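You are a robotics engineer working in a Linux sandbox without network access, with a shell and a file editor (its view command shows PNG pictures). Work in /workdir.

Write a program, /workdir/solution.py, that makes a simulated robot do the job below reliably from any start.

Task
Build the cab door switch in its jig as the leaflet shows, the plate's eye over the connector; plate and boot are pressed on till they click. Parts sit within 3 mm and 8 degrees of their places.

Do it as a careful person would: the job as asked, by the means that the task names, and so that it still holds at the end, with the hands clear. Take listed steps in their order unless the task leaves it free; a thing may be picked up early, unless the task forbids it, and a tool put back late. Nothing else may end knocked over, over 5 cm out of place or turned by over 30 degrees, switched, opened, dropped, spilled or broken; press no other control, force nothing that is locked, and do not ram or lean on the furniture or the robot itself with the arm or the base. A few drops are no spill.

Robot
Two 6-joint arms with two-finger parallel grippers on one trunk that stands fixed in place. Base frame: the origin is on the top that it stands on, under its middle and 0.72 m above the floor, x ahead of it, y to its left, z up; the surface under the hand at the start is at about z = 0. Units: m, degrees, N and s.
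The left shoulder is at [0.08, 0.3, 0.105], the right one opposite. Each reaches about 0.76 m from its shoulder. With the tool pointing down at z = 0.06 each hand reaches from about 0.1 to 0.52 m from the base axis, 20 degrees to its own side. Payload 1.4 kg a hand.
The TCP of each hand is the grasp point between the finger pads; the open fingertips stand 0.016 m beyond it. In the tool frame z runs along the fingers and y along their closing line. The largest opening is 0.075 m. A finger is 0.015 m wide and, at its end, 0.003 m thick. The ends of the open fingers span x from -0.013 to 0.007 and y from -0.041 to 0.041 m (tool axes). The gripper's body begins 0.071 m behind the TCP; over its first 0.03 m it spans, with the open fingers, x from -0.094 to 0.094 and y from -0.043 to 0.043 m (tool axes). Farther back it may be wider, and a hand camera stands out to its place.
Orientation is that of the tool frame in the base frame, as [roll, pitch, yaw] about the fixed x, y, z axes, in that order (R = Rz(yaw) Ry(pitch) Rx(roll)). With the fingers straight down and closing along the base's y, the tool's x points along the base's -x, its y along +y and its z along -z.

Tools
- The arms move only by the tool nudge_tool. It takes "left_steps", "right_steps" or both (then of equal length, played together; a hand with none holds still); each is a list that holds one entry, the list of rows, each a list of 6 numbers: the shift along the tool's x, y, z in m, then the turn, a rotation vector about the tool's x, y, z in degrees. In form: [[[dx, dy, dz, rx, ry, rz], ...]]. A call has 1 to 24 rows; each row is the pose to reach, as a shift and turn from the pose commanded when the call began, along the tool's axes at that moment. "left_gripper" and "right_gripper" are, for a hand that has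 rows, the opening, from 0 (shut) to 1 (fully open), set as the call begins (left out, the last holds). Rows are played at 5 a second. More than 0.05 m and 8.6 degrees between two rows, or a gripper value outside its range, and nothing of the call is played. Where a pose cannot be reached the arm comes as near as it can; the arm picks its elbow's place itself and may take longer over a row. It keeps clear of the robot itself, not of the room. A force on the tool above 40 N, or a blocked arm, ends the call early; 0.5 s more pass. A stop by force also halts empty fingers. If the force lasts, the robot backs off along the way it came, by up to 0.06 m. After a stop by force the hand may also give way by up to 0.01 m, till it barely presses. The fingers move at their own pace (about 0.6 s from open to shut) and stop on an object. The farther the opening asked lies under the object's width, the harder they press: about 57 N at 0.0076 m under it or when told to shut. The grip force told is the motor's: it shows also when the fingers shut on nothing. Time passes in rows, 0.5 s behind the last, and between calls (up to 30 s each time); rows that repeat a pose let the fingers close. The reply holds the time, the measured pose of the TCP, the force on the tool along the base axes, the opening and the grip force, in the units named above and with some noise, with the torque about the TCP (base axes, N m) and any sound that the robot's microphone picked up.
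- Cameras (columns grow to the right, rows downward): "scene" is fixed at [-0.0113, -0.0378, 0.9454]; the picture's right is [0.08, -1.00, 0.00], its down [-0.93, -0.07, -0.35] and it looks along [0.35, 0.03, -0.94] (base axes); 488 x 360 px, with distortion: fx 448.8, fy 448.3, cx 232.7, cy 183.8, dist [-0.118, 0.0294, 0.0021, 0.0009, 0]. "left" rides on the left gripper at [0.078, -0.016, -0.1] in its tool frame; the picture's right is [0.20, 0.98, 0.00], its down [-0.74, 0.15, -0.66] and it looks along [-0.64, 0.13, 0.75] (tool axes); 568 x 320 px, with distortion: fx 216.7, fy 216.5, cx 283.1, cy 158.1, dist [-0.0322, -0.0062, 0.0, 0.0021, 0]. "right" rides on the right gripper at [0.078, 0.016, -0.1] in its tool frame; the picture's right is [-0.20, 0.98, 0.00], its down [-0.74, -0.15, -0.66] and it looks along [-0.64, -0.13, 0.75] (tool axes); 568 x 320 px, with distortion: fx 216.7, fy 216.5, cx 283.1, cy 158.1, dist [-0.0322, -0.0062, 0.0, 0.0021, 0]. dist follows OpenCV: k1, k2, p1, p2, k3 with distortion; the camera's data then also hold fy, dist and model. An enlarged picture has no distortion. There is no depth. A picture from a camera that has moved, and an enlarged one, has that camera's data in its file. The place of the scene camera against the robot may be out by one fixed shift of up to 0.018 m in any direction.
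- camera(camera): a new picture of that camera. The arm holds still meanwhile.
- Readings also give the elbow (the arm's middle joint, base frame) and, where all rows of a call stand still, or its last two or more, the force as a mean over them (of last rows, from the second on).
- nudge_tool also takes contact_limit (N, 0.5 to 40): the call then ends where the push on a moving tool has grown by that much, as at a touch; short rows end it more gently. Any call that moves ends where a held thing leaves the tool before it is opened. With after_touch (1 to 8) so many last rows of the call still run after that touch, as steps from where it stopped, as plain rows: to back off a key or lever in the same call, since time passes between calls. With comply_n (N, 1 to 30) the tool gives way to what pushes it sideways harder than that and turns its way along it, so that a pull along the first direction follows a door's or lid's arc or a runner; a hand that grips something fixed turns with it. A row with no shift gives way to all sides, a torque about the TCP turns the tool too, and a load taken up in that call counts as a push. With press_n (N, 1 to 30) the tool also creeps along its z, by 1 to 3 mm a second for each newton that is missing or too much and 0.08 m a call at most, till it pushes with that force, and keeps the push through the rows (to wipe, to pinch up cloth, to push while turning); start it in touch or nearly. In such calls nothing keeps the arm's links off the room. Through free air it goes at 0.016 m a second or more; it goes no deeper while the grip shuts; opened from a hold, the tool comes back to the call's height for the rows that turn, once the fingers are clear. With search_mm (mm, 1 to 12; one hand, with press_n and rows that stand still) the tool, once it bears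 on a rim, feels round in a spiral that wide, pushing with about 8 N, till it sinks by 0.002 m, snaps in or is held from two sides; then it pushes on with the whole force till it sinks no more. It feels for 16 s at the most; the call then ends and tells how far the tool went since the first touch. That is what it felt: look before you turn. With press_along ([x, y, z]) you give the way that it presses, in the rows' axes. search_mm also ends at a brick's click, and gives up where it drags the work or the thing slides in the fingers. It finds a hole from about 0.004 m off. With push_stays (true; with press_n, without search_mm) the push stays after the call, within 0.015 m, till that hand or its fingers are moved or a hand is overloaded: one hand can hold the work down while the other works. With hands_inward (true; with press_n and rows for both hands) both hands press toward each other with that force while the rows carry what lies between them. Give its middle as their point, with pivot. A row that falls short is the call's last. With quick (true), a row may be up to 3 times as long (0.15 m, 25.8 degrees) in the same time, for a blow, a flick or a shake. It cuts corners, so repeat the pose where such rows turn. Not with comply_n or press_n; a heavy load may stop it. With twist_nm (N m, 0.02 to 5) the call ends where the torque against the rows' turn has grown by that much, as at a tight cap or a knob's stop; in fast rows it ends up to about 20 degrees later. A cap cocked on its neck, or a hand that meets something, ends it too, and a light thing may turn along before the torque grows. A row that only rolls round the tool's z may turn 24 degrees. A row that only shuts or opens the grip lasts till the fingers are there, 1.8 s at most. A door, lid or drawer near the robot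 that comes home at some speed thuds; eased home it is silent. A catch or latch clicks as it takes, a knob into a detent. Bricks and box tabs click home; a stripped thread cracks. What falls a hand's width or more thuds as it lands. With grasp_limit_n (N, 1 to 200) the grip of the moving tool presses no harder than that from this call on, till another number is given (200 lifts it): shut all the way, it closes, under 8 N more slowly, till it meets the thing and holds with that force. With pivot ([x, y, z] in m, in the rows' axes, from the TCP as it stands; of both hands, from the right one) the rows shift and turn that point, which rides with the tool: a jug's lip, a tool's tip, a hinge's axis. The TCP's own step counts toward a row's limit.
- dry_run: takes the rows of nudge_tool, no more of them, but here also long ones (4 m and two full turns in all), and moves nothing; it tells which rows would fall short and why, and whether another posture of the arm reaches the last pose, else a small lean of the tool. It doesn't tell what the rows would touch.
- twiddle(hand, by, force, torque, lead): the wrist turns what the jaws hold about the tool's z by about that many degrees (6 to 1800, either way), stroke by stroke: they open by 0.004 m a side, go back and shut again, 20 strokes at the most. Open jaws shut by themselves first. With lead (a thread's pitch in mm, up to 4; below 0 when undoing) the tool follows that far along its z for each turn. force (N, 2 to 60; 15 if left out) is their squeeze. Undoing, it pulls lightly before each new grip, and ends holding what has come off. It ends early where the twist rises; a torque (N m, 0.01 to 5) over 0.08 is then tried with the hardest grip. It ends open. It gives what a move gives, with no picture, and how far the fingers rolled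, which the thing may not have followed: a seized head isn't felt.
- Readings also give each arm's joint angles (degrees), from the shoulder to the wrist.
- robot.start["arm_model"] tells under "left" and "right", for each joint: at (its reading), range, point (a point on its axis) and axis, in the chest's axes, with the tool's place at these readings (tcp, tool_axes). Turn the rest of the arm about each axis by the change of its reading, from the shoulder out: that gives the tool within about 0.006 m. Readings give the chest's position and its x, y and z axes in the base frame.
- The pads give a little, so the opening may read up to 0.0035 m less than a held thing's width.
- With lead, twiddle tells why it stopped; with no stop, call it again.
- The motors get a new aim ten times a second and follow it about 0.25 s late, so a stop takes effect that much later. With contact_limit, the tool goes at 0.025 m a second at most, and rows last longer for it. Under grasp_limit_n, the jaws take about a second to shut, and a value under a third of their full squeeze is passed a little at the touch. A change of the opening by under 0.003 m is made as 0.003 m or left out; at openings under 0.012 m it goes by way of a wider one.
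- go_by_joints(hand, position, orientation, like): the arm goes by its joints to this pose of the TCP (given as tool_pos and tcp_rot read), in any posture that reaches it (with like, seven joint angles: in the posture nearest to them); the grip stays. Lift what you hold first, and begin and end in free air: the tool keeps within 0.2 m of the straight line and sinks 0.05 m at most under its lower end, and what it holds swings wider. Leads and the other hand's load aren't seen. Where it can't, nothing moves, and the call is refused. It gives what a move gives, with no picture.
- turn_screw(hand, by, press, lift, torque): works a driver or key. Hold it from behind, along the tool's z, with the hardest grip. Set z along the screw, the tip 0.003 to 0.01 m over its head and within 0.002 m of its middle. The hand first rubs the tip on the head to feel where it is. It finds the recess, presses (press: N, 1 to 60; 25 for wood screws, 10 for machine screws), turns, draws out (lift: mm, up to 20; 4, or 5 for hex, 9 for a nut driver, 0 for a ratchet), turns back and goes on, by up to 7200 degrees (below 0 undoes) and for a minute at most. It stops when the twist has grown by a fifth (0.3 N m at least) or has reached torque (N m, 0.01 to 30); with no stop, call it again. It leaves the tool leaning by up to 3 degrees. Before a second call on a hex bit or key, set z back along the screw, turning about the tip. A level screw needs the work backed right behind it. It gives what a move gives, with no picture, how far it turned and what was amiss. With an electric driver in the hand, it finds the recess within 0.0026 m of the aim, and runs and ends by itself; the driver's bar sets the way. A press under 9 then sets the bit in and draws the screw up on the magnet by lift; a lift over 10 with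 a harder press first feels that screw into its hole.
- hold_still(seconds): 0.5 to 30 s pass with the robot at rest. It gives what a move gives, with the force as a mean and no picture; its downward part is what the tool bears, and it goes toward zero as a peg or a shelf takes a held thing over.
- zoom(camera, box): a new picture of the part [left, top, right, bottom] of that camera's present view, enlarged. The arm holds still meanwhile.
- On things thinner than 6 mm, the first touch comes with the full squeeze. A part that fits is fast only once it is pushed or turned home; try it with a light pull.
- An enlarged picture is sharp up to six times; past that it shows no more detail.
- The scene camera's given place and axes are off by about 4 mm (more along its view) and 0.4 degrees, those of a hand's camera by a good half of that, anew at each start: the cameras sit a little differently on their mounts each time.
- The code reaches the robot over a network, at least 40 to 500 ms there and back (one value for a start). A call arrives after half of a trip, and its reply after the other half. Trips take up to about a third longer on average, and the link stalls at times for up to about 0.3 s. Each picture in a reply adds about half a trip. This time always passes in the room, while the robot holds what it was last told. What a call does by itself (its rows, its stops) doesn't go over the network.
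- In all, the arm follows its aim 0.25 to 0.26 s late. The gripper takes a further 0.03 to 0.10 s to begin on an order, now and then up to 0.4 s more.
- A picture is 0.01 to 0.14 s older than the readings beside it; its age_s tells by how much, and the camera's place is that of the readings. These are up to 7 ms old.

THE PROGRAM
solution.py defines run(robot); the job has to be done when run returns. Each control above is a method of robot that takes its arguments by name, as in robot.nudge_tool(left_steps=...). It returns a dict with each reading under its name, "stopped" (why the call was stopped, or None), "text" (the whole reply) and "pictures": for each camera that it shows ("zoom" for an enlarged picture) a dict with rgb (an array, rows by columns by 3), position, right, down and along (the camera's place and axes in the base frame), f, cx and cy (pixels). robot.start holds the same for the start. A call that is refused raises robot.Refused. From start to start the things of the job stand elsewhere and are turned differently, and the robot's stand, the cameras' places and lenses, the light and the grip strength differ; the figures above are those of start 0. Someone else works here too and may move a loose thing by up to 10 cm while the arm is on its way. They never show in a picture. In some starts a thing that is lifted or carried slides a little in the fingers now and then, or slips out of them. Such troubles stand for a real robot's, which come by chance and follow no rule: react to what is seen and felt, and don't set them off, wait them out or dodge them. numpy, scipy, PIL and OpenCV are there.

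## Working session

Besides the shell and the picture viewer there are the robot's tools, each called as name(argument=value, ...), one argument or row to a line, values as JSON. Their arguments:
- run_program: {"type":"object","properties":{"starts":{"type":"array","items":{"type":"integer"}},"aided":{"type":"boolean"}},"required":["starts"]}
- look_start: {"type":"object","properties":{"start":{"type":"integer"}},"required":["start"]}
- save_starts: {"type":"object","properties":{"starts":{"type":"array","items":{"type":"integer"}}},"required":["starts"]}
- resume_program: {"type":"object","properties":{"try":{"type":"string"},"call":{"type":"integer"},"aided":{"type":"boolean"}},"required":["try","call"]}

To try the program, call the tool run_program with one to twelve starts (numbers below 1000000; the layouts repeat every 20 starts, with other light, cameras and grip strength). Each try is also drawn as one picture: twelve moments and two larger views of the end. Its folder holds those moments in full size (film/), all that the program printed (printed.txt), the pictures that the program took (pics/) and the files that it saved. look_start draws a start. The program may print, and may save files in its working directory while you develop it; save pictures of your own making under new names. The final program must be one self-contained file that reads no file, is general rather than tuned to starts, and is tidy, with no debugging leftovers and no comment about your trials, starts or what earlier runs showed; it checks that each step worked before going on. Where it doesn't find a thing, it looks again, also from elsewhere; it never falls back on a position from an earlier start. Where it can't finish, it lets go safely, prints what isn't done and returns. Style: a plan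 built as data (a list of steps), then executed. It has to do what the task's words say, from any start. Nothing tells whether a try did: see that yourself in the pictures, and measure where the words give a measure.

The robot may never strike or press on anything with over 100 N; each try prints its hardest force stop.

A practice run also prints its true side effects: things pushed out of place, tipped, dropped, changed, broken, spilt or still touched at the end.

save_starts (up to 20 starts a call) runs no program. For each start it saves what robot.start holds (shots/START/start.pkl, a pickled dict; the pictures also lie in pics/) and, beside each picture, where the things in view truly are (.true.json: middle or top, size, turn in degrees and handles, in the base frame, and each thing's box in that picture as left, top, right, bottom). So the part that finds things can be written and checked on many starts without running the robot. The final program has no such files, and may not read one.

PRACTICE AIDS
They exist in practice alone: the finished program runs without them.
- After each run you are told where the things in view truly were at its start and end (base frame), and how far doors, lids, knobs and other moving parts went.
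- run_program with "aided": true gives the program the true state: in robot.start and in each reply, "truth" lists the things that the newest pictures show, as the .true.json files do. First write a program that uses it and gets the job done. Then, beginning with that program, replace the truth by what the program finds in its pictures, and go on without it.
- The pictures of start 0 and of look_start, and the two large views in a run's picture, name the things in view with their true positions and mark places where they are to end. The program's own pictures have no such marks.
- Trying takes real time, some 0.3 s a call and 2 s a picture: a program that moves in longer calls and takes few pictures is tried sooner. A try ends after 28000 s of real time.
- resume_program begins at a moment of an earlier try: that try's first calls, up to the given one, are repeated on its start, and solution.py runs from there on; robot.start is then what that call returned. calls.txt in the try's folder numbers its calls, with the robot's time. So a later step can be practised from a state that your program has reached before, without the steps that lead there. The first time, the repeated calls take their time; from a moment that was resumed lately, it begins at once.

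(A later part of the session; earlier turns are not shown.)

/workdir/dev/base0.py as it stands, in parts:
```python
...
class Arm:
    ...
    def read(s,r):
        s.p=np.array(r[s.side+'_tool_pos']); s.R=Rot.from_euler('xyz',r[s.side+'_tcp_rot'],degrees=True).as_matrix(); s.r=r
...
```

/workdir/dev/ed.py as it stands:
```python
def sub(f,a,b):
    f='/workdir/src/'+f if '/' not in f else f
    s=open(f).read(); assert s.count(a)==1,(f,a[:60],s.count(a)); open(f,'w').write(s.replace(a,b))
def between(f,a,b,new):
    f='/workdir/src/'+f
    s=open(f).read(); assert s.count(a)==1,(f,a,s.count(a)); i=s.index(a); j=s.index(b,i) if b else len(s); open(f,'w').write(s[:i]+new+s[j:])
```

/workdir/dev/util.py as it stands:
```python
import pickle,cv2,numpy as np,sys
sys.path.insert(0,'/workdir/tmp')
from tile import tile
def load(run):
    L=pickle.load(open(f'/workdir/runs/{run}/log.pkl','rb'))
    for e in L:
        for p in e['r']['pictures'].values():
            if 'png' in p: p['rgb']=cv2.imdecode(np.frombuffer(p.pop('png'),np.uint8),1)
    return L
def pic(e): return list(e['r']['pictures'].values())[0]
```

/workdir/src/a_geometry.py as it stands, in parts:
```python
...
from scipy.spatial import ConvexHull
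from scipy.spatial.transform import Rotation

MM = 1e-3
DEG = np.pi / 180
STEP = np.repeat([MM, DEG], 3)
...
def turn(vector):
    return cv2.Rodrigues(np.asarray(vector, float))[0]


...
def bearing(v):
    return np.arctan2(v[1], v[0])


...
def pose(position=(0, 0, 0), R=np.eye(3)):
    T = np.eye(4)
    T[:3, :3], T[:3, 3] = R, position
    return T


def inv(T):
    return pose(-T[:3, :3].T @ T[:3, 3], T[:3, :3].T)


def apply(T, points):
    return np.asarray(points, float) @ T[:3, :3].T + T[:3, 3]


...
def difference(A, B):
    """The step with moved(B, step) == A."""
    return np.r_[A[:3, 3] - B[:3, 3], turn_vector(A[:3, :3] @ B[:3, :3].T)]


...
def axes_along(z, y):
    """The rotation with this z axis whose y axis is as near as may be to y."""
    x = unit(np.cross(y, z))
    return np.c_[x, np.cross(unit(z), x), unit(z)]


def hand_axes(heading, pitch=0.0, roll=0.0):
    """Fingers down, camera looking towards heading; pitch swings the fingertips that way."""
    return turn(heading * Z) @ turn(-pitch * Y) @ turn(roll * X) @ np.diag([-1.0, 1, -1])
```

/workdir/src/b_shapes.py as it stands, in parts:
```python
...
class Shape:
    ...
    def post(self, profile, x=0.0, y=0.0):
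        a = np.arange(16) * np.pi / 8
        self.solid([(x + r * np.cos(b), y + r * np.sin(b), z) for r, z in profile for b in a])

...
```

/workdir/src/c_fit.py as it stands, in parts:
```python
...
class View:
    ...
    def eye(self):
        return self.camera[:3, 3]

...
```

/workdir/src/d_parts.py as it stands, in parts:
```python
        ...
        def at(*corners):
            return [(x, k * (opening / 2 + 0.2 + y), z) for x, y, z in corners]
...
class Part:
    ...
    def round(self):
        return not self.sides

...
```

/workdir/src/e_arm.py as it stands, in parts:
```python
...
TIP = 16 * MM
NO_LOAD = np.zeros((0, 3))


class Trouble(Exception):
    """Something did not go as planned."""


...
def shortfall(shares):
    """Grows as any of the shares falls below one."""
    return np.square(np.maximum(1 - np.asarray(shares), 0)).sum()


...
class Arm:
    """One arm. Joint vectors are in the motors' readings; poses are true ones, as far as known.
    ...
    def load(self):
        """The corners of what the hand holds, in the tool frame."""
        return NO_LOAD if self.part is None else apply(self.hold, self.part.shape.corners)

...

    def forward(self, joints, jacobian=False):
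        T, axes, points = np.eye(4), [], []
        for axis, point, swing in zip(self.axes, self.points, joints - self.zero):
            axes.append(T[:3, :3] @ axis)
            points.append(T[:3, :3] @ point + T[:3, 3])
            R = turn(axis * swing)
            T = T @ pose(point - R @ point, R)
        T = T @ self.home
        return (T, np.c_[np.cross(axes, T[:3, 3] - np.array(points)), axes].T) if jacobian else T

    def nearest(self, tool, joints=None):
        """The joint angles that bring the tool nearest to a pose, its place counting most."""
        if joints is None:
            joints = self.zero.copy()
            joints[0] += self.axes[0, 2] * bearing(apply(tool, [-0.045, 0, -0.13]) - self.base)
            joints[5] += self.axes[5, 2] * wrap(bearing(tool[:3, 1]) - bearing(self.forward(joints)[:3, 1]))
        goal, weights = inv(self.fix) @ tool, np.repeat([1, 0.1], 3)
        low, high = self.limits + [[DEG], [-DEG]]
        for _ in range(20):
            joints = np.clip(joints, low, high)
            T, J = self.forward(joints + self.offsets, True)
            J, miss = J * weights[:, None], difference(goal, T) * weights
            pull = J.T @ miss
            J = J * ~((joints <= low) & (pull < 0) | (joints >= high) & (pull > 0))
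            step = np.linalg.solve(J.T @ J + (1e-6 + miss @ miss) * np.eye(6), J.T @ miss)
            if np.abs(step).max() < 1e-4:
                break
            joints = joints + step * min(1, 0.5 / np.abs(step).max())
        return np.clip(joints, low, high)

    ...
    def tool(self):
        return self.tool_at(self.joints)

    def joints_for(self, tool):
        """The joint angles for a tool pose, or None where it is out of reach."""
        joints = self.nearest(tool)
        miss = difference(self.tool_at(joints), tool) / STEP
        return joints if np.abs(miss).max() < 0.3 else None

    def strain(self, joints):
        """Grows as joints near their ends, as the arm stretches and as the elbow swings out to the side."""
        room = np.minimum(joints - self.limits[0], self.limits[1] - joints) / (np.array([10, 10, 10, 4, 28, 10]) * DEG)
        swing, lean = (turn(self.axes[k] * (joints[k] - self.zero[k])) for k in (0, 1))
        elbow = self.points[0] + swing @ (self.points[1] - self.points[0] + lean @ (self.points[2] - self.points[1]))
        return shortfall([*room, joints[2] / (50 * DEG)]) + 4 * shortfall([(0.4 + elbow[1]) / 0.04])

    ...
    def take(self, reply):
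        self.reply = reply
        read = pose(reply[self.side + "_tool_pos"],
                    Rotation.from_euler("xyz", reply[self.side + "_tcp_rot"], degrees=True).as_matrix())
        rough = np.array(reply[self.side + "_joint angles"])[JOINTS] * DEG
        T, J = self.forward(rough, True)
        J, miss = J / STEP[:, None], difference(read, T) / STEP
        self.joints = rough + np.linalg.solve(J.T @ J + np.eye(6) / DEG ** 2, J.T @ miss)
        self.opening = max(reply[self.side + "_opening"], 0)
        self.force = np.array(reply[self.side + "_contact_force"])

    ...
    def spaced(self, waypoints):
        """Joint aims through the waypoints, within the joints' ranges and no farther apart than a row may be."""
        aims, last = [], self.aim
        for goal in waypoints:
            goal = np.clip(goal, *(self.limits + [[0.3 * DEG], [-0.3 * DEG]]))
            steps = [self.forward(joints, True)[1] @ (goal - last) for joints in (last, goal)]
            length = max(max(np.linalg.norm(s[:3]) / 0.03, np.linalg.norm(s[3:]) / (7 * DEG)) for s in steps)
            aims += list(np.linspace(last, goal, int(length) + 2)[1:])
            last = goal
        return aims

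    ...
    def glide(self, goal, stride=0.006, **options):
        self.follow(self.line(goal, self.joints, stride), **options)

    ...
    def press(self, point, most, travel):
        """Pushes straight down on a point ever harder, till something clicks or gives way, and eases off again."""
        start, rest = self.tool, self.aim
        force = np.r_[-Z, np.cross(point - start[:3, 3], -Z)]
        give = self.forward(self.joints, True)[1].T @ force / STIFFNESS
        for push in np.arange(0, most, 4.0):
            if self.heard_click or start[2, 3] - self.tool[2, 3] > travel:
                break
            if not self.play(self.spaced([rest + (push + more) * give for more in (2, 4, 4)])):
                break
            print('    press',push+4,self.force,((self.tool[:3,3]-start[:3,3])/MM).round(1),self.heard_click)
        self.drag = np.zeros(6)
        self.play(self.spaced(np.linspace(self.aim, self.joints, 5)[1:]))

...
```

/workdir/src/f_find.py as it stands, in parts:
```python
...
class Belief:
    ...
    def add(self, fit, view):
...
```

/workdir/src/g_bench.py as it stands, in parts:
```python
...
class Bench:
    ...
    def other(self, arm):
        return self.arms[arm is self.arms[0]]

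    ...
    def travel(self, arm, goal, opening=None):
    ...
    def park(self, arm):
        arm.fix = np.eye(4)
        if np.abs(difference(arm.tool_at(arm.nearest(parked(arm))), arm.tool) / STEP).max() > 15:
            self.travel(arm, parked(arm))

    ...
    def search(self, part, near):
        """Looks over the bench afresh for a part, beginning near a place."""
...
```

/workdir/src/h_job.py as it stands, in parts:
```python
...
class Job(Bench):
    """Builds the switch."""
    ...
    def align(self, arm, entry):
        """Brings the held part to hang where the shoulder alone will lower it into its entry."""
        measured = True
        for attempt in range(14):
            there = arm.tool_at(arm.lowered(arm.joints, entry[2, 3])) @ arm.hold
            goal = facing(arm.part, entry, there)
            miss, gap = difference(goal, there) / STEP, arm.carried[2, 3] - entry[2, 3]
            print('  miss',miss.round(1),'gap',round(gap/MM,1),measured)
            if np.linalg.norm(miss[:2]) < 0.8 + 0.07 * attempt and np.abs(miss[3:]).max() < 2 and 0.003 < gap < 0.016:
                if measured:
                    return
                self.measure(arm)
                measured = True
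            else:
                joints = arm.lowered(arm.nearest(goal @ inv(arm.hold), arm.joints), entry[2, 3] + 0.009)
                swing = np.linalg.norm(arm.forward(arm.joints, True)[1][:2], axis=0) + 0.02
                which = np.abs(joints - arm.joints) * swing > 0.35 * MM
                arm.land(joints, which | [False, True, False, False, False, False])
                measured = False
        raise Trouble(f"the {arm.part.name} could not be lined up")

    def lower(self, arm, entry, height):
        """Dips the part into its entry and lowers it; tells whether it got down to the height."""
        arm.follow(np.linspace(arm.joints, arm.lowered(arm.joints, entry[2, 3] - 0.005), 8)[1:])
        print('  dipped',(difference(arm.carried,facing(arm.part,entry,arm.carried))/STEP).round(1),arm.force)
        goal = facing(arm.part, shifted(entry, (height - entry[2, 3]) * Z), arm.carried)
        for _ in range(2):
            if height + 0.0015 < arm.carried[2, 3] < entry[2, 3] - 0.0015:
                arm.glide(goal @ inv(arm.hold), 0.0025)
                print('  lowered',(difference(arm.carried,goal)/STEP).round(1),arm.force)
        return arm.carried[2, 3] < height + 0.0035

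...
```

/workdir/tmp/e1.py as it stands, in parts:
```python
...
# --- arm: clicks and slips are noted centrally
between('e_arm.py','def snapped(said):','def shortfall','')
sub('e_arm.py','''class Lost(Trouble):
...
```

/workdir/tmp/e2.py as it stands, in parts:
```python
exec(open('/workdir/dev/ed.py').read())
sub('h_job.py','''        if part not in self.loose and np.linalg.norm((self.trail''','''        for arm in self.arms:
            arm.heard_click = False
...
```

View /workdir/runs/017_start127/film.png

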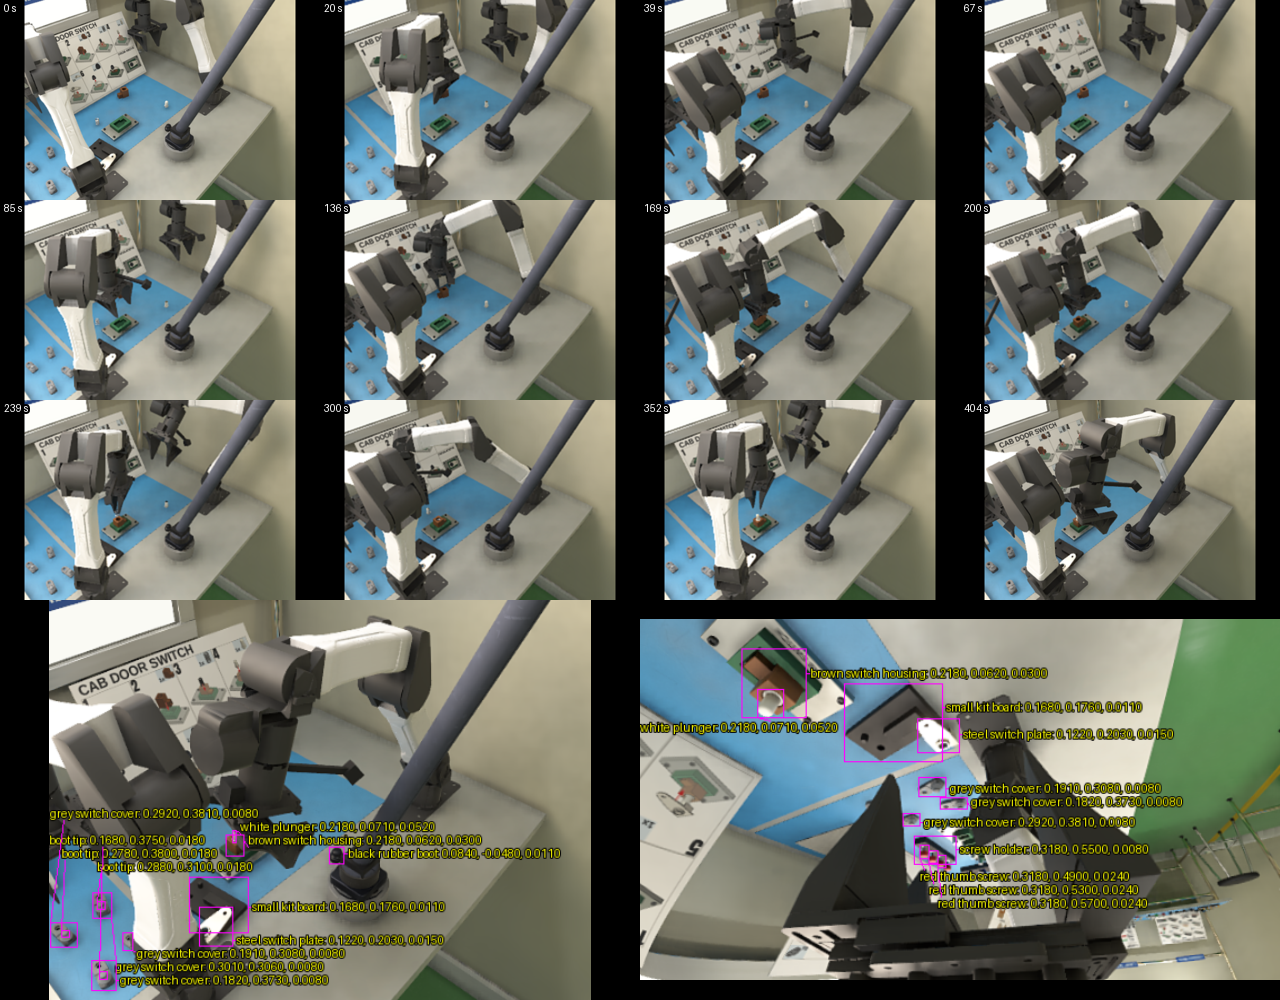

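```bash
cd /workdir; cat > tmp/sc1.py <<'E'
exec(open('/workdir/dev/lib.py').read())
import re,collections
class R0:
    def __init__(s,st): s.start=st
def anchors(arm,q):
    T=np.eye(4);P=[];A=[]
    for axis,point,swing in zip(arm.axes,arm.points,q-arm.zero):
        P.append(T[:3,:3]@point+T[:3,3]); A.append(T[:3,:3]@axis); R=turn(axis*swing); T=T@pose(point-R@point,R)
    return np.array(P),np.array(A),T@arm.home
S=[];cnt=collections.Counter()
for n in (0,7,12):
    L=load(f'018_start{n}'); arms={s:Arm(R0(L[0]['r']),s) for s in ('left','right')}
    for side,qa,qb,qs,text in pickle.load(open(f'/workdir/runs/018_start{n}/dry.pkl','rb')):
        a=arms[side]; b=arms['left' if side=='right' else 'right']; B=anchors(b,qb)
        m=re.search(r'fall short: row ([\d, ]+) \(row (\d+): ([^;]*);',text)
        bad=[int(x)-1 for x in m.group(1).split(',')] if m else []
        why=m.group(3) if m else ''; cnt[why]+=1
        if not m and 'in reach' not in text: print(text); continue
        first=bad[0] if bad else len(qs)
        for k in range(len(qs)):
            if k<first: lab=0
            elif k==first: lab=1 if 'other arm' in why else 2 if 'body' in why else 3 if 'itself' in why else -1
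            else: continue
            if lab>=0 and (lab or k>=first-3 or k%3==2): S.append((lab,a.sign,anchors(a,qs[k]),B,qs[k]))
print(cnt)
D=dict(lab=np.array([s[0] for s in S]),sign=np.array([s[1] for s in S]),q=np.array([s[4] for s in S]),**{f'{n}{k}':np.array([s[j][i] for s in S]) for j,k in ((2,'a'),(3,'b')) for i,n in enumerate('PAT')})
pickle.dump(D,open('/workdir/tmp/sc.pkl','wb')); print(np.bincount(D['lab']))
i=np.flatnonzero(D['lab']==2)[:25]
for k in i: print(D['sign'][k],(D['Ta'][k][:3,3]/MM).round(),'cam',(apply(D['Ta'][k],[0.09,0,-0.11])/MM).round(),'elbow',(D['Pa'][k][2]/MM).round(),(D['q'][k]/DEG).round())
print((apply(inv(D['Ta'][0]),D['Pa'][0])/MM).round())
E
export OMP_NUM_THREADS=1 OPENBLAS_NUM_THREADS=1; timeout 500 python3 tmp/sc1.py
```

```text
Counter({'the arm would meet the other arm': 996, '': 321, "the arm would meet the robot's body": 298, 'joint 6 at its end (1 is at the shoulder)': 5})
[9692  996  298]
-1 [ 139. -324.  119.] cam [  39. -288.  214.] elbow [ -54. -201.  306.] [-41. -40. 132.  83.  76.  -8.]
-1 [ 193. -295.   62.] cam [ 103. -292.  173.] elbow [ -10. -301.  353.] [  1. -20. 135.  65.  90.   3.]
-1 [  92. -369.   90.] cam [  99. -279.  200.] elbow [  25. -169.  318.] [-75. -36. 137.  79.  90.  19.]
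-1 [ 105. -177.   54.] cam [  15. -178.  164.] elbow [   4. -377.  342.] [ 54. -26. 141.  65.  90.  53.]
-1 [ 166. -307.  100.] cam [  76. -303.  210.] elbow [ -42. -294.  339.] [ -4. -28. 131.  76.  90.  -1.]
-1 [ 155. -300.   84.] cam [  93. -235.  194.] elbow [ -59. -271.  328.] [-14. -33. 137.  76.  90.  32.]
-1 [ 93. -32.  69.] cam [ 146. -105.  179.] elbow [  61. -242.  366.] [ 89.   8. 108.  63.  90. -37.]
-1 [ 117. -334.   84.] cam [  82. -283.  212.] elbow [  -2. -238.  346.] [-45. -24. 137.  81.  87.  10.]
-1 [ 145. -247.   89.] cam [  63. -211.  199.] elbow [ -57. -333.  328.] [ 16. -32. 136.  77.  90.  39.]
-1 [ 191. -265.   64.] cam [ 118. -317.  174.] elbow [  -5. -324.  353.] [ 20. -20. 135.  65.  90. -15.]
-1 [ 159. -232.   56.] cam [ 133. -319.  166.] elbow [  -5. -363.  345.] [ 44. -25. 140.  65.  90. -29.]
-1 [ 147. -388.   44.] cam [  59. -371.  154.] elbow [  -5. -252.  349.] [-36. -23. 141.  61.  90. -25.]
-1 [ 107. -164.   56.] cam [ 161. -214.  178.] elbow [  61. -358.  357.] [ 92. -17. 137.  65.  97. -47.]
1 [160. 282.  94.] cam [ 90. 326. 209.] elbow [-29. 330. 343.] [ 19. -26. 132.  77.  91. -14.]
1 [205. 262.  93.] cam [ 91. 292. 172.] elbow [-61. 345. 323.] [ 20. -34. 135.  62.  95.   1.]
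1 [141. 259. 104.] cam [ 53. 237. 214.] elbow [-61. 330. 326.] [ 14. -33. 133.  80.  90.  28.]
1 [168. 263.  88.] cam [ 93. 314. 198.] elbow [-27. 338. 343.] [ 23. -26. 133.  73.  90. -11.]
1 [101. 364.  90.] cam [ 96. 274. 200.] elbow [  9. 174. 318.] [-68. -36. 137.  79.  90.  19.]
1 [167. 289. 107.] cam [128. 208. 217.] elbow [-59. 273. 328.] [-13. -33. 132.  81.  90.  52.]
1 [165. 284. 111.] cam [146. 372. 221.] elbow [-49. 356. 327.] [ 27. -33. 131.  82.  90. -50.]
1 [162. 270. 108.] cam [101. 204. 218.] elbow [-60. 298. 329.] [ -1. -32. 131.  81.  90.  46.]
1 [160. 226.  40.] cam [ 78. 264. 150.] elbow [ -2. 341. 352.] [ 33. -21. 141.  60.  90.   9.]
1 [170. 238.  79.] cam [101. 296. 189.] elbow [ -9. 343. 349.] [ 32. -22. 133.  70.  90.  -8.]
-1 [ 152. -288.   89.] cam [  77. -238.  199.] elbow [ -62. -289.  327.] [ -5. -33. 136.  77.  90.  28.]
-1 [ 132. -304.  111.] cam [  48. -271.  220.] elbow [ -74. -276.  318.] [-10. -36. 132.  84.  90.  12.]
[[ 163.  -41.   77.]
 [ 144.  -37.   36.]
 [ 203.  -49. -221.]
 [ -44.    0. -240.]
 [ -83.    8. -166.]
 [ -44.    0. -131.]]
```

```bash
cd /workdir; cat > tmp/sc2.py <<'E'
import pickle,numpy as np,sys
from scipy.optimize import minimize
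np.set_printoptions(suppress=True,linewidth=200,precision=1)
D=pickle.load(open('/workdir/tmp/sc.pkl','rb'))
# frames: upper arm (origin shoulder, x to elbow, y axis), forearm (origin elbow, x to wrist), wrist (origin P3, x to P4), tool
def frames(P,A,T,sign):
    F=[]
    for k in (1,2,3):
        x=P[:,k+1]-P[:,k]; y=A[:,k]; x=x-y*(x*y).sum(1)[:,None]; x/=np.linalg.norm(x,axis=1)[:,None]
        M=np.zeros((len(P),3,4)); M[:,:,0]=x; M[:,:,1]=y*sign[:,None]; M[:,:,2]=np.cross(x,y); M[:,:,3]=P[:,k]*1000; F.append(M)
    M=T[:,:3].copy(); M[:,:,3]*=1000; M[:,:,1]*=sign[:,None]; F.append(M)
    return np.stack(F,1)
Fa=frames(D['Pa'],D['Aa'],D['Ta'],D['sign']); Fb=frames(D['Pb'],D['Ab'],D['Tb'],-D['sign'])
print(np.linalg.norm(np.diff(D['Pa'][0],axis=0),axis=1)*1000)
S=np.array([(0,0,0,0,45),(0,65,0,0,35),(0,130,0,0,35),(0,195,0,0,35),(0,260,0,0,45),
 (1,60,0,30,40),(1,125,0,20,35),(1,190,0,10,35),(1,250,0,0,45),(2,80,0,0,40),
 (3,-44,0,-160,35),(3,-44,0,-120,35),(3,-44,25,-80,35),(3,-44,-25,-80,35),(3,-80,0,-70,30),(3,0,0,-75,30),(3,85,-16,-110,28),(3,40,-16,-110,15),(3,-20,30,-25,20),(3,-20,-30,-25,20),(3,0,0,0,25)],float)
link=S[:,0].astype(int); n=len(S)
own=(link[:,None]>=2)&(link[None]==0)
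lab=D['lab']
def model(x,idx,grad=False):
    p=x[:4*n].reshape(n,4); post=x[4*n:]
    h=np.c_[p[:,:3],np.ones(n)]
    a=np.einsum('nsij,sj->nsi',Fa[idx][:,link],h); b=np.einsum('nsij,sj->nsi',Fb[idx][:,link],h); r=p[:,3]
    do=np.linalg.norm(a[:,:,None]-b[:,None],axis=-1)-r[:,None]-r[None]
    ds=np.linalg.norm(a[:,:,None]-a[:,None],axis=-1)-r[:,None]-r[None]+np.where(own,0,1e3)
    dp=np.hypot(a[...,0]-post[0]-post[2]*a[...,2]/200,a[...,1])-r-post[1]
    return do.min((1,2)),np.minimum(ds.min((1,2)),dp.min(1)),dp.min(1)
x0=np.r_[S[:,1:].ravel(),0,30,0]
x0[3:4*n:4]+=5
rng=np.random.default_rng(0)
def loss(x,idx):
    o,s,_=model(x,idx); l=lab[idx]; sp=lambda z:np.logaddexp(0,z/3)
    return (np.where(l==0,sp(-o)+sp(-s),np.where(l==1,2*sp(o),2*sp(s)))).sum()+((x-x0)**2).sum()/15**2
def report(x):
    o,s,p=model(x,np.arange(len(lab))); m=np.minimum(o,s)
    print('free pct',np.percentile(m[lab==0],[0,0.3,1,3]),'other',np.percentile(o[lab==1],[50,90,97,99,100]),'body',np.percentile(s[lab==2],[50,90,97,99,100]),'post',((p==s)&(lab==2)).sum(),flush=True)
    return m
def lossgrad(x,idx):
    p=x[:4*n].reshape(n,4); post=x[4*n:]; h=np.c_[p[:,:3],np.ones(n)]; FA=Fa[idx][:,link]; FB=Fb[idx][:,link]
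    a=np.einsum('nsij,sj->nsi',FA,h); b=np.einsum('nsij,sj->nsi',FB,h); r=p[:,3]; l=lab[idx]; N=np.arange(len(idx))
    g=np.zeros((n,4)); gp=np.zeros(3); L=0
    do=(np.linalg.norm(a[:,:,None]-b[:,None],axis=-1)-r[:,None]-r[None]).reshape(len(idx),-1)
    ds=(np.linalg.norm(a[:,:,None]-a[:,None],axis=-1)-r[:,None]-r[None]+np.where(own,0,1e3)).reshape(len(idx),-1)
    v=np.stack([a[...,0]-post[0]-post[2]*a[...,2]/200,a[...,1],0*a[...,1]],-1); dp=np.linalg.norm(v,axis=-1)-r-post[1]
    def term(d,cls):
        w=np.where(l==0,-1,np.where(l==cls,1,0)); k=np.where(l==0,1,np.where(l==cls,2,0))
        return (k*np.logaddexp(0,w*d/3)).sum(),k*w/3/(1+np.exp(np.clip(-w*d/3,-50,50)))
    def pair(d,B,FB_,c):
        i,j=np.divmod(d.argmin(1),n); u=a[N,i]-B[N,j]; u/=np.linalg.norm(u,axis=1)[:,None]
        np.add.at(g,i,np.c_[np.einsum('ni,nij->nj',u,FA[N,i][:,:,:3]),-np.ones(len(N))]*c[:,None])
        np.add.at(g,j,np.c_[-np.einsum('ni,nij->nj',u,FB_[N,j][:,:,:3]),-np.ones(len(N))]*c[:,None])
    t,c=term(do.min(1),1); L+=t; pair(do,b,FB,c)
    isp=dp.min(1)<ds.min(1); t,c=term(np.minimum(dp.min(1),ds.min(1)),2); L+=t; pair(ds,a,FA,c*~isp)
    i=dp.argmin(1); u=v[N,i]/np.linalg.norm(v[N,i],axis=1)[:,None]; c=c*isp
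    np.add.at(g,i,np.c_[np.einsum('ni,nij->nj',u,FA[N,i][:,:,:3]),-np.ones(len(N))]*c[:,None]); gp+=[-(c*u[:,0]).sum(),-c.sum(),-(c*u[:,0]*a[N,i,2]/200).sum()]
    return L+((x-x0)**2).sum()/15**2,np.r_[g.ravel(),gp]+2*(x-x0)/15**2
x=x0.copy(); m=report(x)
for it in range(3):
    idx=np.flatnonzero((lab>0)|(m<35))
    res=minimize(lossgrad,x,args=(idx,),jac=True,method='L-BFGS-B',options=dict(maxiter=120)); x=res.x; print(res.fun,len(idx)); m=report(x)
print(np.c_[link,x[:4*n].reshape(n,4)].round().astype(int).tolist(),x[4*n:])
E
export OMP_NUM_THREADS=1 OPENBLAS_NUM_THREADS=1; timeout 550 python3 tmp/sc2.py
```

```text
[ 45.5 264.  252.3  83.9  53. ]
free pct [-67.8 -47.  -35.5 -19.2] other [-8.9 13.3 23.5 30.8 57.6] body [-12.8   6.8  13.   17.3  24.5] post 19
1345.842161334694 6390
free pct [-16.9  -8.   -3.6   0.7] other [-12.8  -2.1   2.5   8.9  78.6] body [-5.1  1.4  5.7 13.5 26.1] post 19
1343.924433156047 5071
free pct [-17.2  -7.9  -3.5   0.7] other [-12.8  -2.1   2.8   8.9  78.7] body [-5.3  1.3  6.7 13.3 26.2] post 19
1343.857546750965 5087
free pct [-17.2  -8.   -3.6   0.8] other [-12.7  -2.1   2.8   9.   78.7] body [-5.3  1.3  6.5 13.3 26.2] post 19
[[0, -21, -10, 11, 53], [0, 39, 5, 15, 72], [0, 130, 0, 1, 39], [0, 195, 0, 0, 40], [0, 260, 0, 0, 50], [1, 46, -18, 33, 49], [1, 144, 8, 19, 34], [1, 215, 13, 9, 48], [1, 261, 4, 0, 49], [2, 95, 5, 26, 40], [3, -43, -6, -184, 23], [3, -81, -3, -112, 13], [3, -88, 58, -68, 6], [3, -90, -49, -67, 8], [3, -58, -13, -85, 8], [3, 17, -15, -44, 14], [3, 82, -16, -109, 7], [3, 29, -9, -120, 6], [3, 5, 51, -32, 7], [3, -1, -49, -32, 10], [3, -6, 2, -15, 14]] [ 22.   38.  -68.7]
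```

```bash
cd /workdir; cat > tmp/e3.py <<'E'
exec(open('/workdir/dev/ed.py').read())
sub('e_arm.py','''NO_LOAD = np.zeros((0, 3))
''','''NO_LOAD = np.zeros((0, 3))
# Balls that fill the left arm: link (upper arm, forearm, wrist, hand), middle in its axes, and radius, in mm.
BALLS = np.array([
    (0, -21, -10, 11, 53), (0, 39, 5, 15, 72), (0, 130, 0, 1, 39), (0, 195, 0, 0, 40), (0, 260, 0, 0, 50), (1, 46, -18, 33, 49), (1, 144, 8, 19, 34), (1, 215, 13, 9, 48), (1, 261, 4, 0, 49), (2, 95, 5, 26, 40), (3, -43, -6, -184, 23), (3, -81, -3, -112, 13), (3, -88, 58, -68, 6), (3, -90, -49, -67, 8), (3, -58, -13, -85, 8), (3, 17, -15, -44, 14), (3, 82, -16, -109, 7), (3, 29, -9, -120, 6), (3, 5, 51, -32, 7), (3, -1, -49, -32, 10), (3, -6, 2, -15, 14)])
LINKS, RADII, POST_RADIUS = BALLS[:, 0], BALLS[:, 4] * MM, 0.03
''')
between('e_arm.py','    def forward(self','    def nearest','''    def chain(self, joints):
        """The tool's pose, and each joint's axis and place."""
        T, axes, points = np.eye(4), [], []
        for axis, point, swing in zip(self.axes, self.points, joints - self.zero):
            axes.append(T[:3, :3] @ axis)
            points.append(T[:3, :3] @ point + T[:3, 3])
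            R = turn(axis * swing)
            T = T @ pose(point - R @ point, R)
        return T @ self.home, np.array(axes), np.array(points)

    def forward(self, joints):
        return self.chain(joints)[0]

    def jacobian(self, joints):
        T, axes, points = self.chain(joints)
        return np.c_[np.cross(axes, T[:3, 3] - points), axes].T

    def balls(self, joints):
        T, axes, points = self.chain(joints)
        frames = [pose(points[k], axes_along(np.cross(points[k + 1] - points[k], axes[k]), axes[k])) for k in (1, 2, 3)] + [T]
        return np.vstack([apply(frame, BALLS[LINKS == k, 1:4] * [MM, self.sign * MM, MM]) for k, frame in enumerate(frames)])

    def room(self, joints, other):
        """How far the arm stays from itself, from the camera post and from the other arm's balls."""
        balls = self.balls(joints)
        own, across = (cdist(balls, centres) - RADII - RADII[:, None] for centres in (balls, other))
        return np.array([own[LINKS > 1][:, LINKS == 0].min(), (np.hypot(*balls.T[:2]) - RADII).min() - POST_RADIUS, across.min()])

''')
sub('e_arm.py','''            T, J = self.forward(joints + self.offsets, True)
            J, miss = J * weights[:, None], difference(goal, T) * weights
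''','''            J = self.jacobian(joints + self.offsets) * weights[:, None]
            miss = difference(goal, self.forward(joints + self.offsets)) * weights
''')
sub('e_arm.py','''        T, J = self.forward(rough, True)
        J, miss = J / STEP[:, None], difference(read, T) / STEP
''','''        J, miss = self.jacobian(rough) / STEP[:, None], difference(read, self.forward(rough)) / STEP
''')
sub('e_arm.py','self.forward(joints, True)[1] @ (goal - last)','self.jacobian(joints) @ (goal - last)')
sub('e_arm.py','self.forward(self.joints, True)[1].T','self.jacobian(self.joints).T')
sub('h_job.py','arm.forward(arm.joints, True)[1][:2]','arm.jacobian(arm.joints)[:2]')
between('e_arm.py','        swing, lean = (turn(','        return shortfall([*room','''        elbow = self.chain(joints)[2][2]
''')
sub('a_geometry.py','from scipy.spatial.transform','from scipy.spatial.distance import cdist\nfrom scipy.spatial.transform')
E
python3 tmp/e3.py; grep -n ", True)" src/*.py
cat > tmp/x_dry.py <<'E'

def run(robot):
    import pickle
    job = Job(robot); rng=np.random.default_rng(int(abs(robot.start['left_tool_pos'][0]*1e4+robot.start['right_tool_pos'][1]*1e6)))
    out=[]
    for arm in job.arms:
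        arm.glide(pose([0.24, *arm.tool[1:3, 3]], arm.tool[:3, :3]), 0.028)
    for rnd in range(8):
        a=job.arms[rnd%2]; b=job.other(a)
        try:
            job.park(a); job.park(b)
            if rnd>=4:
                for _ in range(500):
                    T=pose([rng.uniform(0.19,0.31),rng.uniform(-0.1,0.1),rng.uniform(0.10,0.12)],hand_axes(-b.sign*rng.uniform(-30,180)*DEG,rng.uniform(-10,30)*DEG))
                    q=b.joints_for(T)
                    if q is not None and b.strain(q)<0.2 and b.room(q,a.balls(a.joints)).min()>0.02: break
                job.travel(b,T)
            elif rnd<2:
                job.travel(a,pose([0.22,0.08*a.sign,0.12],hand_axes(-a.sign*60*DEG)))
        except Exception as e: print(e)
        B=b.balls(b.joints); cls=1 if rnd<2 else 0 if rnd<4 else 2
        for k in range(70):
            q=a.joints; back=inv(a.forward(a.aim))
            for _ in range(400):
                p=[[rng.uniform(0.05,0.24),rng.uniform(0.1,0.42)*a.sign,rng.uniform(0.02,0.17)],[rng.uniform(0.06,0.17),rng.uniform(-0.12,0.14)*a.sign,rng.uniform(0.02,0.15)],[rng.uniform(0.1,0.38),rng.uniform(0,0.3)*a.sign,rng.uniform(0.09,0.2)]][cls]
                h=bearing(b.tool[:3,3]-p)+rng.normal()*0.2 if cls==2 else bearing(np.array(p)-a.base)+rng.uniform(-115,115)*DEG
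                T=pose(p,hand_axes(h,(rng.uniform(0,45) if cls==2 else rng.choice([0,rng.uniform(-30,45)]))*DEG))
                g=a.joints_for(T)
                if g is not None and a.strain(g)<1.5:
                    r=a.room(g,B)
                    if -0.035<r[cls]<0.0 and r.argmin()==cls: break
            else: continue
            qs=q+(g-q)*(1-np.linspace(1,0,25)[1:,None]**1.7)
            rows=[(difference(back@a.forward(x),np.eye(4))/np.repeat([1,DEG],3)).tolist() for x in qs]
            try: r=robot.dry_run(**{a.side+'_steps':[rows]})
            except robot.Refused as e: print('refused',e); continue
            out.append((a.side,a.joints,b.joints,np.array(qs),r['text']))
    pickle.dump(out,open('dry.pkl','wb'))
    print(len(out))
E
bash dev/mk.sh tmp/x_dry.py
```

```text
1938 solution.py
```

run_program(
  starts=[0,4,10],
  aided=true,
)

```text
start 0: the program ran to its end; ended at 253 s after 577 calls; force stops 0; side effects: none; picture: runs/019_start0/film.png
truly, at the start (base frame, m): brown switch housing middle [0.293, -0.046, 0.018], turned -62.0 degrees; coil spring middle [0.441, 0.177, 0.013], turned -111.0 degrees; white plunger middle [0.44, 0.074, 0.015], turned -130.0 degrees; steel switch plate middle [0.186, -0.009, 0.006], turned -108.0 degrees; black rubber boot middle [0.169, -0.113, 0.011], turned -22.0 degrees; boot tip middle [0.388, 0.31, 0.018], slid to 0.0 (shut 0.0, open 0.004); grey switch cover middle [0.401, 0.306, 0.008], turned -16.0 degrees; boot tip middle [0.378, 0.38, 0.018], slid to 0.0 (shut 0.0, open 0.004); grey switch cover middle [0.392, 0.381, 0.008], turned 6.0 degrees; grey switch cover middle [0.291, 0.308, 0.008], turned 11.0 degrees; small kit board middle [0.338, 0.195, 0.011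], turned -90.0 degrees; grey switch cover middle [0.282, 0.373, 0.008], turned -10.0 degrees; red thumb screw middle [0.418, 0.49, 0.024], turned -90.0 degrees; red thumb screw middle [0.418, 0.53, 0.024], turned -90.0 degrees; screw holder middle [0.418, 0.55, 0.008], turned -90.0 degrees; red thumb screw middle [0.418, 0.57, 0.024], turned -90.0 degrees
truly, at the end (base frame, m): brown switch housing middle [0.293, -0.046, 0.018], turned -62.0 degrees; coil spring middle [0.441, 0.177, 0.013], turned -111.0 degrees; white plunger middle [0.44, 0.074, 0.015], turned -130.0 degrees; steel switch plate middle [0.186, -0.009, 0.006], turned -108.0 degrees; black rubber boot middle [0.169, -0.113, 0.011], turned -22.0 degrees; grey switch cover middle [0.282, 0.373, 0.008], turned -10.0 degrees; grey switch cover middle [0.291, 0.308, 0.008], turned 11.0 degrees; boot tip middle [0.378, 0.38, 0.018], slid to 0.0 (shut 0.0, open 0.004); boot tip middle [0.388, 0.31, 0.018], slid to 0.0 (shut 0.0, open 0.004); grey switch cover middle [0.392, 0.381, 0.008], turned 6.0 degrees; small kit board middle [0.338, 0.195, 0.011], turned -90.0 degrees; grey switch cover middle [0.401, 0.306, 0.008], turned -16.0 degrees; red thumb screw middle [0.418, 0.49, 0.024], turned -90.0 degrees; red thumb screw middle [0.418, 0.53, 0.024], turned -90.0 degrees; screw holder middle [0.418, 0.55, 0.008], turned -90.0 degrees; red thumb screw middle [0.418, 0.57, 0.024], turned -90.0 degrees
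truly, parts that move: boot tip slides from 0 (shut) to 4 (open) mm: 0 at the start, 0 to 0 on the way, 0 at the end
troubles 0 560
calls 578 pics 3 cpu 19

start 4: the program ran to its end; ended at 176 s after 580 calls; force stops 0; side effects: none; picture: runs/019_start4/film.png
truly, at the start (base frame, m): brown switch housing middle [0.113, -0.131, 0.018], turned 14.0 degrees; coil spring middle [0.304, -0.171, 0.013], turned 99.0 degrees; white plunger middle [0.366, -0.25, 0.015], turned 76.0 degrees; steel switch plate middle [0.191, -0.08, 0.006], turned 119.0 degrees; black rubber boot middle [0.265, -0.116, 0.011], turned -80.0 degrees; boot tip middle [0.378, 0.28, 0.018], slid to 0.0 (shut 0.0, open 0.004); grey switch cover middle [0.392, 0.281, 0.008], turned 6.0 degrees; red thumb screw middle [0.418, 0.39, 0.024], turned -90.0 degrees; boot tip middle [0.388, 0.21, 0.018], slid to 0.0 (shut 0.0, open 0.004); grey switch cover middle [0.401, 0.206, 0.008], turned -16.0 degrees; red thumb screw middle [0.418, 0.43, 0.024], turned -90.0 degrees; grey switch cover middle [0.282, 0.273, 0.008], turned -10.0 degrees; grey switch cover middle [0.291, 0.208, 0.008], turned 11.0 degrees; screw holder middle [0.418, 0.45, 0.008], turned -90.0 degrees; red thumb screw middle [0.418, 0.47, 0.024], turned -90.0 degrees; small kit board middle [0.338, 0.095, 0.011], turned -90.0 degrees
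truly, at the end (base frame, m): brown switch housing middle [0.113, -0.131, 0.018], turned 14.0 degrees; coil spring middle [0.304, -0.171, 0.013], turned 99.0 degrees; steel switch plate middle [0.191, -0.08, 0.006], turned 119.0 degrees; black rubber boot middle [0.265, -0.116, 0.011], turned -80.0 degrees; small kit board middle [0.338, 0.095, 0.011], turned -90.0 degrees; boot tip middle [0.268, 0.275, 0.018], slid to 0.0 (shut 0.0, open 0.004); grey switch cover middle [0.282, 0.273, 0.008], turned -10.0 degrees; boot tip middle [0.278, 0.205, 0.018], slid to 0.0 (shut 0.0, open 0.004); grey switch cover middle [0.291, 0.208, 0.008], turned 11.0 degrees; boot tip middle [0.378, 0.28, 0.018], slid to 0.0 (shut 0.0, open 0.004); boot tip middle [0.388, 0.21, 0.018], slid to 0.0 (shut 0.0, open 0.004); grey switch cover middle [0.401, 0.206, 0.008], turned -16.0 degrees; grey switch cover middle [0.392, 0.281, 0.008], turned 6.0 degrees; red thumb screw middle [0.418, 0.39, 0.024], turned -90.0 degrees; red thumb screw middle [0.418, 0.43, 0.024], turned -90.0 degrees; red thumb screw middle [0.418, 0.47, 0.024], turned -90.0 degrees
truly, parts that move: boot tip slides from 0 (shut) to 4 (open) mm: 0 at the start, 0 to 0 on the way, 0 at the end
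troubles 0 560
calls 581 pics 3 cpu 15

start 10: the program ran to its end; ended at 139 s after 582 calls; force stops 0; side effects: none; picture: runs/019_start10/film.png
truly, at the start (base frame, m): brown switch housing middle [0.167, -0.043, 0.018], turned -173.0 degrees; coil spring middle [0.427, 0.238, 0.013], turned -102.0 degrees; white plunger middle [0.406, 0.0, 0.015], turned -20.0 degrees; steel switch plate middle [0.337, -0.063, 0.006], turned -79.0 degrees; black rubber boot middle [0.398, -0.048, 0.011], turned -64.0 degrees; boot tip middle [0.388, 0.31, 0.018], slid to 0.0 (shut 0.0, open 0.004); grey switch cover middle [0.401, 0.306, 0.008], turned -16.0 degrees; boot tip middle [0.378, 0.38, 0.018], slid to 0.0 (shut 0.0, open 0.004); grey switch cover middle [0.392, 0.381, 0.008], turned 6.0 degrees; grey switch cover middle [0.291, 0.308, 0.008], turned 11.0 degrees; small kit board middle [0.338, 0.195, 0.011], turned -90.0 degrees; grey switch cover middle [0.282, 0.373, 0.008], turned -10.0 degrees; boot tip middle [0.268, 0.375, 0.018], slid to 0.0 (shut 0.0, open 0.004); red thumb screw middle [0.418, 0.49, 0.024], turned -90.0 degrees; red thumb screw middle [0.418, 0.53, 0.024], turned -90.0 degrees; screw holder middle [0.418, 0.55, 0.008], turned -90.0 degrees
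truly, at the end (base frame, m): brown switch housing middle [0.167, -0.043, 0.018], turned -173.0 degrees; coil spring middle [0.427, 0.238, 0.013], turned -102.0 degrees; white plunger middle [0.406, 0.0, 0.015], turned -20.0 degrees; steel switch plate middle [0.337, -0.063, 0.006], turned -79.0 degrees; black rubber boot middle [0.398, -0.048, 0.011], turned -64.0 degrees; boot tip middle [0.268, 0.375, 0.018], slid to 0.0 (shut 0.0, open 0.004); grey switch cover middle [0.282, 0.373, 0.008], turned -10.0 degrees; grey switch cover middle [0.291, 0.308, 0.008], turned 11.0 degrees; boot tip middle [0.378, 0.38, 0.018], slid to 0.0 (shut 0.0, open 0.004); boot tip middle [0.388, 0.31, 0.018], slid to 0.0 (shut 0.0, open 0.004); grey switch cover middle [0.392, 0.381, 0.008], turned 6.0 degrees; small kit board middle [0.338, 0.195, 0.011], turned -90.0 degrees; grey switch cover middle [0.401, 0.306, 0.008], turned -16.0 degrees; red thumb screw middle [0.418, 0.49, 0.024], turned -90.0 degrees; red thumb screw middle [0.418, 0.53, 0.024], turned -90.0 degrees; screw holder middle [0.418, 0.55, 0.008], turned -90.0 degrees
truly, parts that move: boot tip slides from 0 (shut) to 4 (open) mm: 0 at the start, 0 to 0 on the way, 0 at the end
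troubles 0 560
calls 583 pics 3 cpu 16
```

```bash
cd /workdir; sed -i "s/for n in (0,7,12):/for n in ('018_start0','018_start7','018_start12','019_start0','019_start4','019_start10'):/; s/load(f'018_start{n}')/load(n)/; s#runs/018_start{n}/#runs/{n}/#; /^i=np.flatnonzero/,\$d" tmp/sc1.py
python3 - <<'E'
s=open('/workdir/tmp/sc2.py').read()
a=s.index('S=np.array([');b=s.index('link=S')
s=s[:a]+'''S=np.array([(0,-10,0,5,52),(0,45,0,5,52),(0,100,0,0,40),(0,150,0,0,40),(0,200,0,0,40),(0,260,0,0,50),
 (1,50,0,30,45),(1,100,0,25,36),(1,145,0,20,36),(1,200,0,10,40),(1,255,0,0,48),(2,50,0,0,36),(2,90,0,10,40),
 (3,-44,0,-165,28),(3,-44,0,-115,30),(3,-85,35,-68,14),(3,-85,-35,-68,14),(3,-44,35,-75,18),(3,-44,-35,-75,18),(3,0,35,-68,14),(3,0,-35,-68,14),(3,85,-16,-110,20),(3,35,-10,-115,12),(3,0,45,-30,10),(3,0,-45,-30,10),(3,-5,0,0,20)],float)
'''+s[b:]
s=s.replace("x0[3:4*n:4]+=5","SG=np.r_[np.full(4*n,8.),0.01,8,0.01]").replace("((x-x0)**2).sum()/15**2","(((x-x0)/SG)**2).sum()").replace("2*(x-x0)/15**2","2*(x-x0)/SG**2")
s=s.replace("res=minimize(lossgrad,x,args=(idx,),jac=True,method='L-BFGS-B',options=dict(maxiter=120)); x=res.x","res=minimize(lambda z:(lambda L,g:(L,g*SG))(*lossgrad(x0+z*SG,idx)),(x-x0)/SG,jac=True,method='L-BFGS-B',options=dict(maxiter=100)); x=x0+res.x*SG").replace("range(3):\n    idx","range(2):\n    idx").replace("m<35","m<28")
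s+='''
o,sf,p=model(x,np.arange(len(lab))); isp=(p==sf)
for nm,k,v in (('post',isp,sf),('own',~isp,sf)): print(nm,'free',np.percentile(v[k&(lab==0)],[0,0.3,1,3]),'hit',(k&(lab==2)).sum(),np.percentile(v[k&(lab==2)],[50,90,97,99,100]))
'''
open('/workdir/tmp/sc2.py','w').write(s)
E
export OMP_NUM_THREADS=1 OPENBLAS_NUM_THREADS=1; timeout 200 python3 tmp/sc1.py;  timeout 370 python3 tmp/sc2.py
```

```text
Counter({'the arm would meet the other arm': 1769, "the arm would meet the robot's body": 861, '': 665, 'joint 6 at its end (1 is at the shoulder)': 5})
[21645  1769   861]
[ 45.5 264.  252.3  83.9  53. ]
free pct [-59.9 -36.5 -28.4 -17.3] other [-0.9 13.  20.2 23.5 87.7] body [-7.8  5.2 11.4 14.5 18.5] post 197
5735.351404302963 12694
free pct [-36.2  -8.3  -4.9  -1.7] other [-8.1  2.1  7.1 12.1 92.3] body [-1.7  9.4 20.3 24.3 30.2] post 196
5675.408506123298 12662
free pct [-33.5  -8.2  -5.   -1.6] other [-7.9  1.8  6.5 10.9 89.2] body [-1.7  9.1 20.3 24.8 29.4] post 196
[[0, -18, -7, 19, 52], [0, 38, 2, 13, 61], [0, 101, -2, 2, 41], [0, 150, 2, 1, 37], [0, 200, 1, 0, 39], [0, 260, 0, 0, 50], [1, 41, -15, 34, 49], [1, 97, 8, 26, 27], [1, 135, 0, 14, 28], [1, 201, 4, 0, 39], [1, 248, -1, -4, 50], [2, 84, -7, 38, 28], [2, 102, 4, 18, 35], [3, -50, 2, -150, 33], [3, -28, -9, -128, 18], [3, -104, 31, -77, 4], [3, -101, -42, -76, 6], [3, -43, 35, -74, 2], [3, -74, -74, -63, 3], [3, 5, 41, -67, 6], [3, 3, -34, -60, 2], [3, 90, -19, -108, 8], [3, 58, -35, -114, 4], [3, 8, 49, -22, 11], [3, -3, -47, -36, 21], [3, -9, 4, -5, 13]] [ 0.   5.7 -0. ]
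post free [-33.5 -13.5  -7.4  -3.1] hit 196 [ 6.4 21.3 25.  28.5 29.4]
own free [-12.4  -3.3  -0.6   2.2] hit 665 [-2.5  2.2  7.  11.8 27.1]
```

```bash
cd /workdir; sed -i 's/np.full(4\*n,8.),0.01,8,0.01\]/np.full(4*n,6.),20,20,60]/' tmp/sc2.py; cat >> tmp/sc2.py <<'E'
pp=x[:4*n].reshape(n,4); post=x[4*n:]
a=np.einsum('nsij,sj->nsi',Fa[:,link],np.c_[pp[:,:3],np.ones(n)]); dp=np.hypot(a[...,0]-post[0]-post[2]*a[...,2]/200,a[...,1])-pp[:,3]-post[1]
k=np.flatnonzero(isp&(lab==2)); j=dp[k].argmin(1); print(np.bincount(j)); 
for jj in np.unique(j): print(jj,np.percentile(a[k[j==jj],jj],[0,50,100],axis=0).round().tolist(),np.percentile(p[k[j==jj]],[0,50,100]))
E
export OMP_NUM_THREADS=1 OPENBLAS_NUM_THREADS=1; timeout 500 python3 tmp/sc2.py
```

```text
[ 45.5 264.  252.3  83.9  53. ]
free pct [-59.9 -36.5 -28.4 -17.3] other [-0.9 13.  20.2 23.5 87.7] body [-7.8  5.2 11.4 14.5 18.5] post 197
4930.130561399889 12694
free pct [-15.6  -8.8  -5.4  -1.6] other [-8.   2.5  8.7 13.9 90.1] body [-2.2  3.1  7.9 12.  29.4] post 196
4343.041436909148 11840
free pct [-12.6  -6.8  -4.   -0.7] other [-7.9  1.   5.5  9.6 86.9] body [-2.5  2.7  6.7 11.7 29. ] post 196
[[0, -21, -5, 15, 55], [0, 32, 4, 5, 59], [0, 98, 0, -1, 39], [0, 150, 1, 0, 38], [0, 200, 0, 0, 40], [0, 258, 0, 0, 48], [1, 44, -10, 30, 49], [1, 100, 2, 29, 31], [1, 146, 4, 21, 32], [1, 203, 1, 12, 39], [1, 255, -3, -3, 47], [2, 79, 3, 32, 34], [2, 107, 1, 23, 32], [3, -46, 1, -151, 32], [3, -93, -7, -96, 9], [3, -97, 46, -61, 1], [3, -88, -55, -71, 7], [3, -39, 37, -72, 4], [3, -42, -42, -83, 7], [3, 0, 36, -74, 6], [3, 6, -30, -69, 3], [3, 86, -17, -110, 9], [3, 26, -9, -115, 5], [3, 3, 48, -22, 8], [3, -4, -39, -29, 18], [3, -11, 0, -4, 9]] [ 48.7  27.2 -91.7]
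post free [-10.3  -5.1  -2.6   0.4] hit 196 [-2.5  4.4  7.6 11.7 12.1]
own free [-10.4  -3.3  -0.7   2.2] hit 665 [-2.5  2.2  5.8 11.6 29. ]
[ 0  0  0  0  0  0  0  0  0  0  0  0  7  0 11 16 68  0  0  0  0 64  0  0 30]
12 [[-25.0, -28.0, 137.0], [-5.0, 1.0, 179.0], [28.0, 34.0, 260.0]] [-37.  -12.8  -4.7]
14 [[-24.0, -19.0, 134.0], [10.0, 3.0, 160.0], [26.0, 25.0, 212.0]] [-7.9 -1.5  4. ]
15 [[-7.0, -29.0, 73.0], [14.0, 3.0, 102.0], [36.0, 26.0, 159.0]] [-16.5  -7.6   1.8]
16 [[-26.0, -45.0, 53.0], [11.0, 3.0, 126.0], [36.0, 46.0, 211.0]] [-19.2  -1.2  12.1]
21 [[-40.0, -44.0, 75.0], [4.0, -3.0, 152.0], [38.0, 31.0, 225.0]] [-11.4  -2.3   7.6]
24 [[29.0, -32.0, 57.0], [47.0, 12.0, 82.0], [69.0, 36.0, 135.0]] [-17.6  -1.2  10.2]
```

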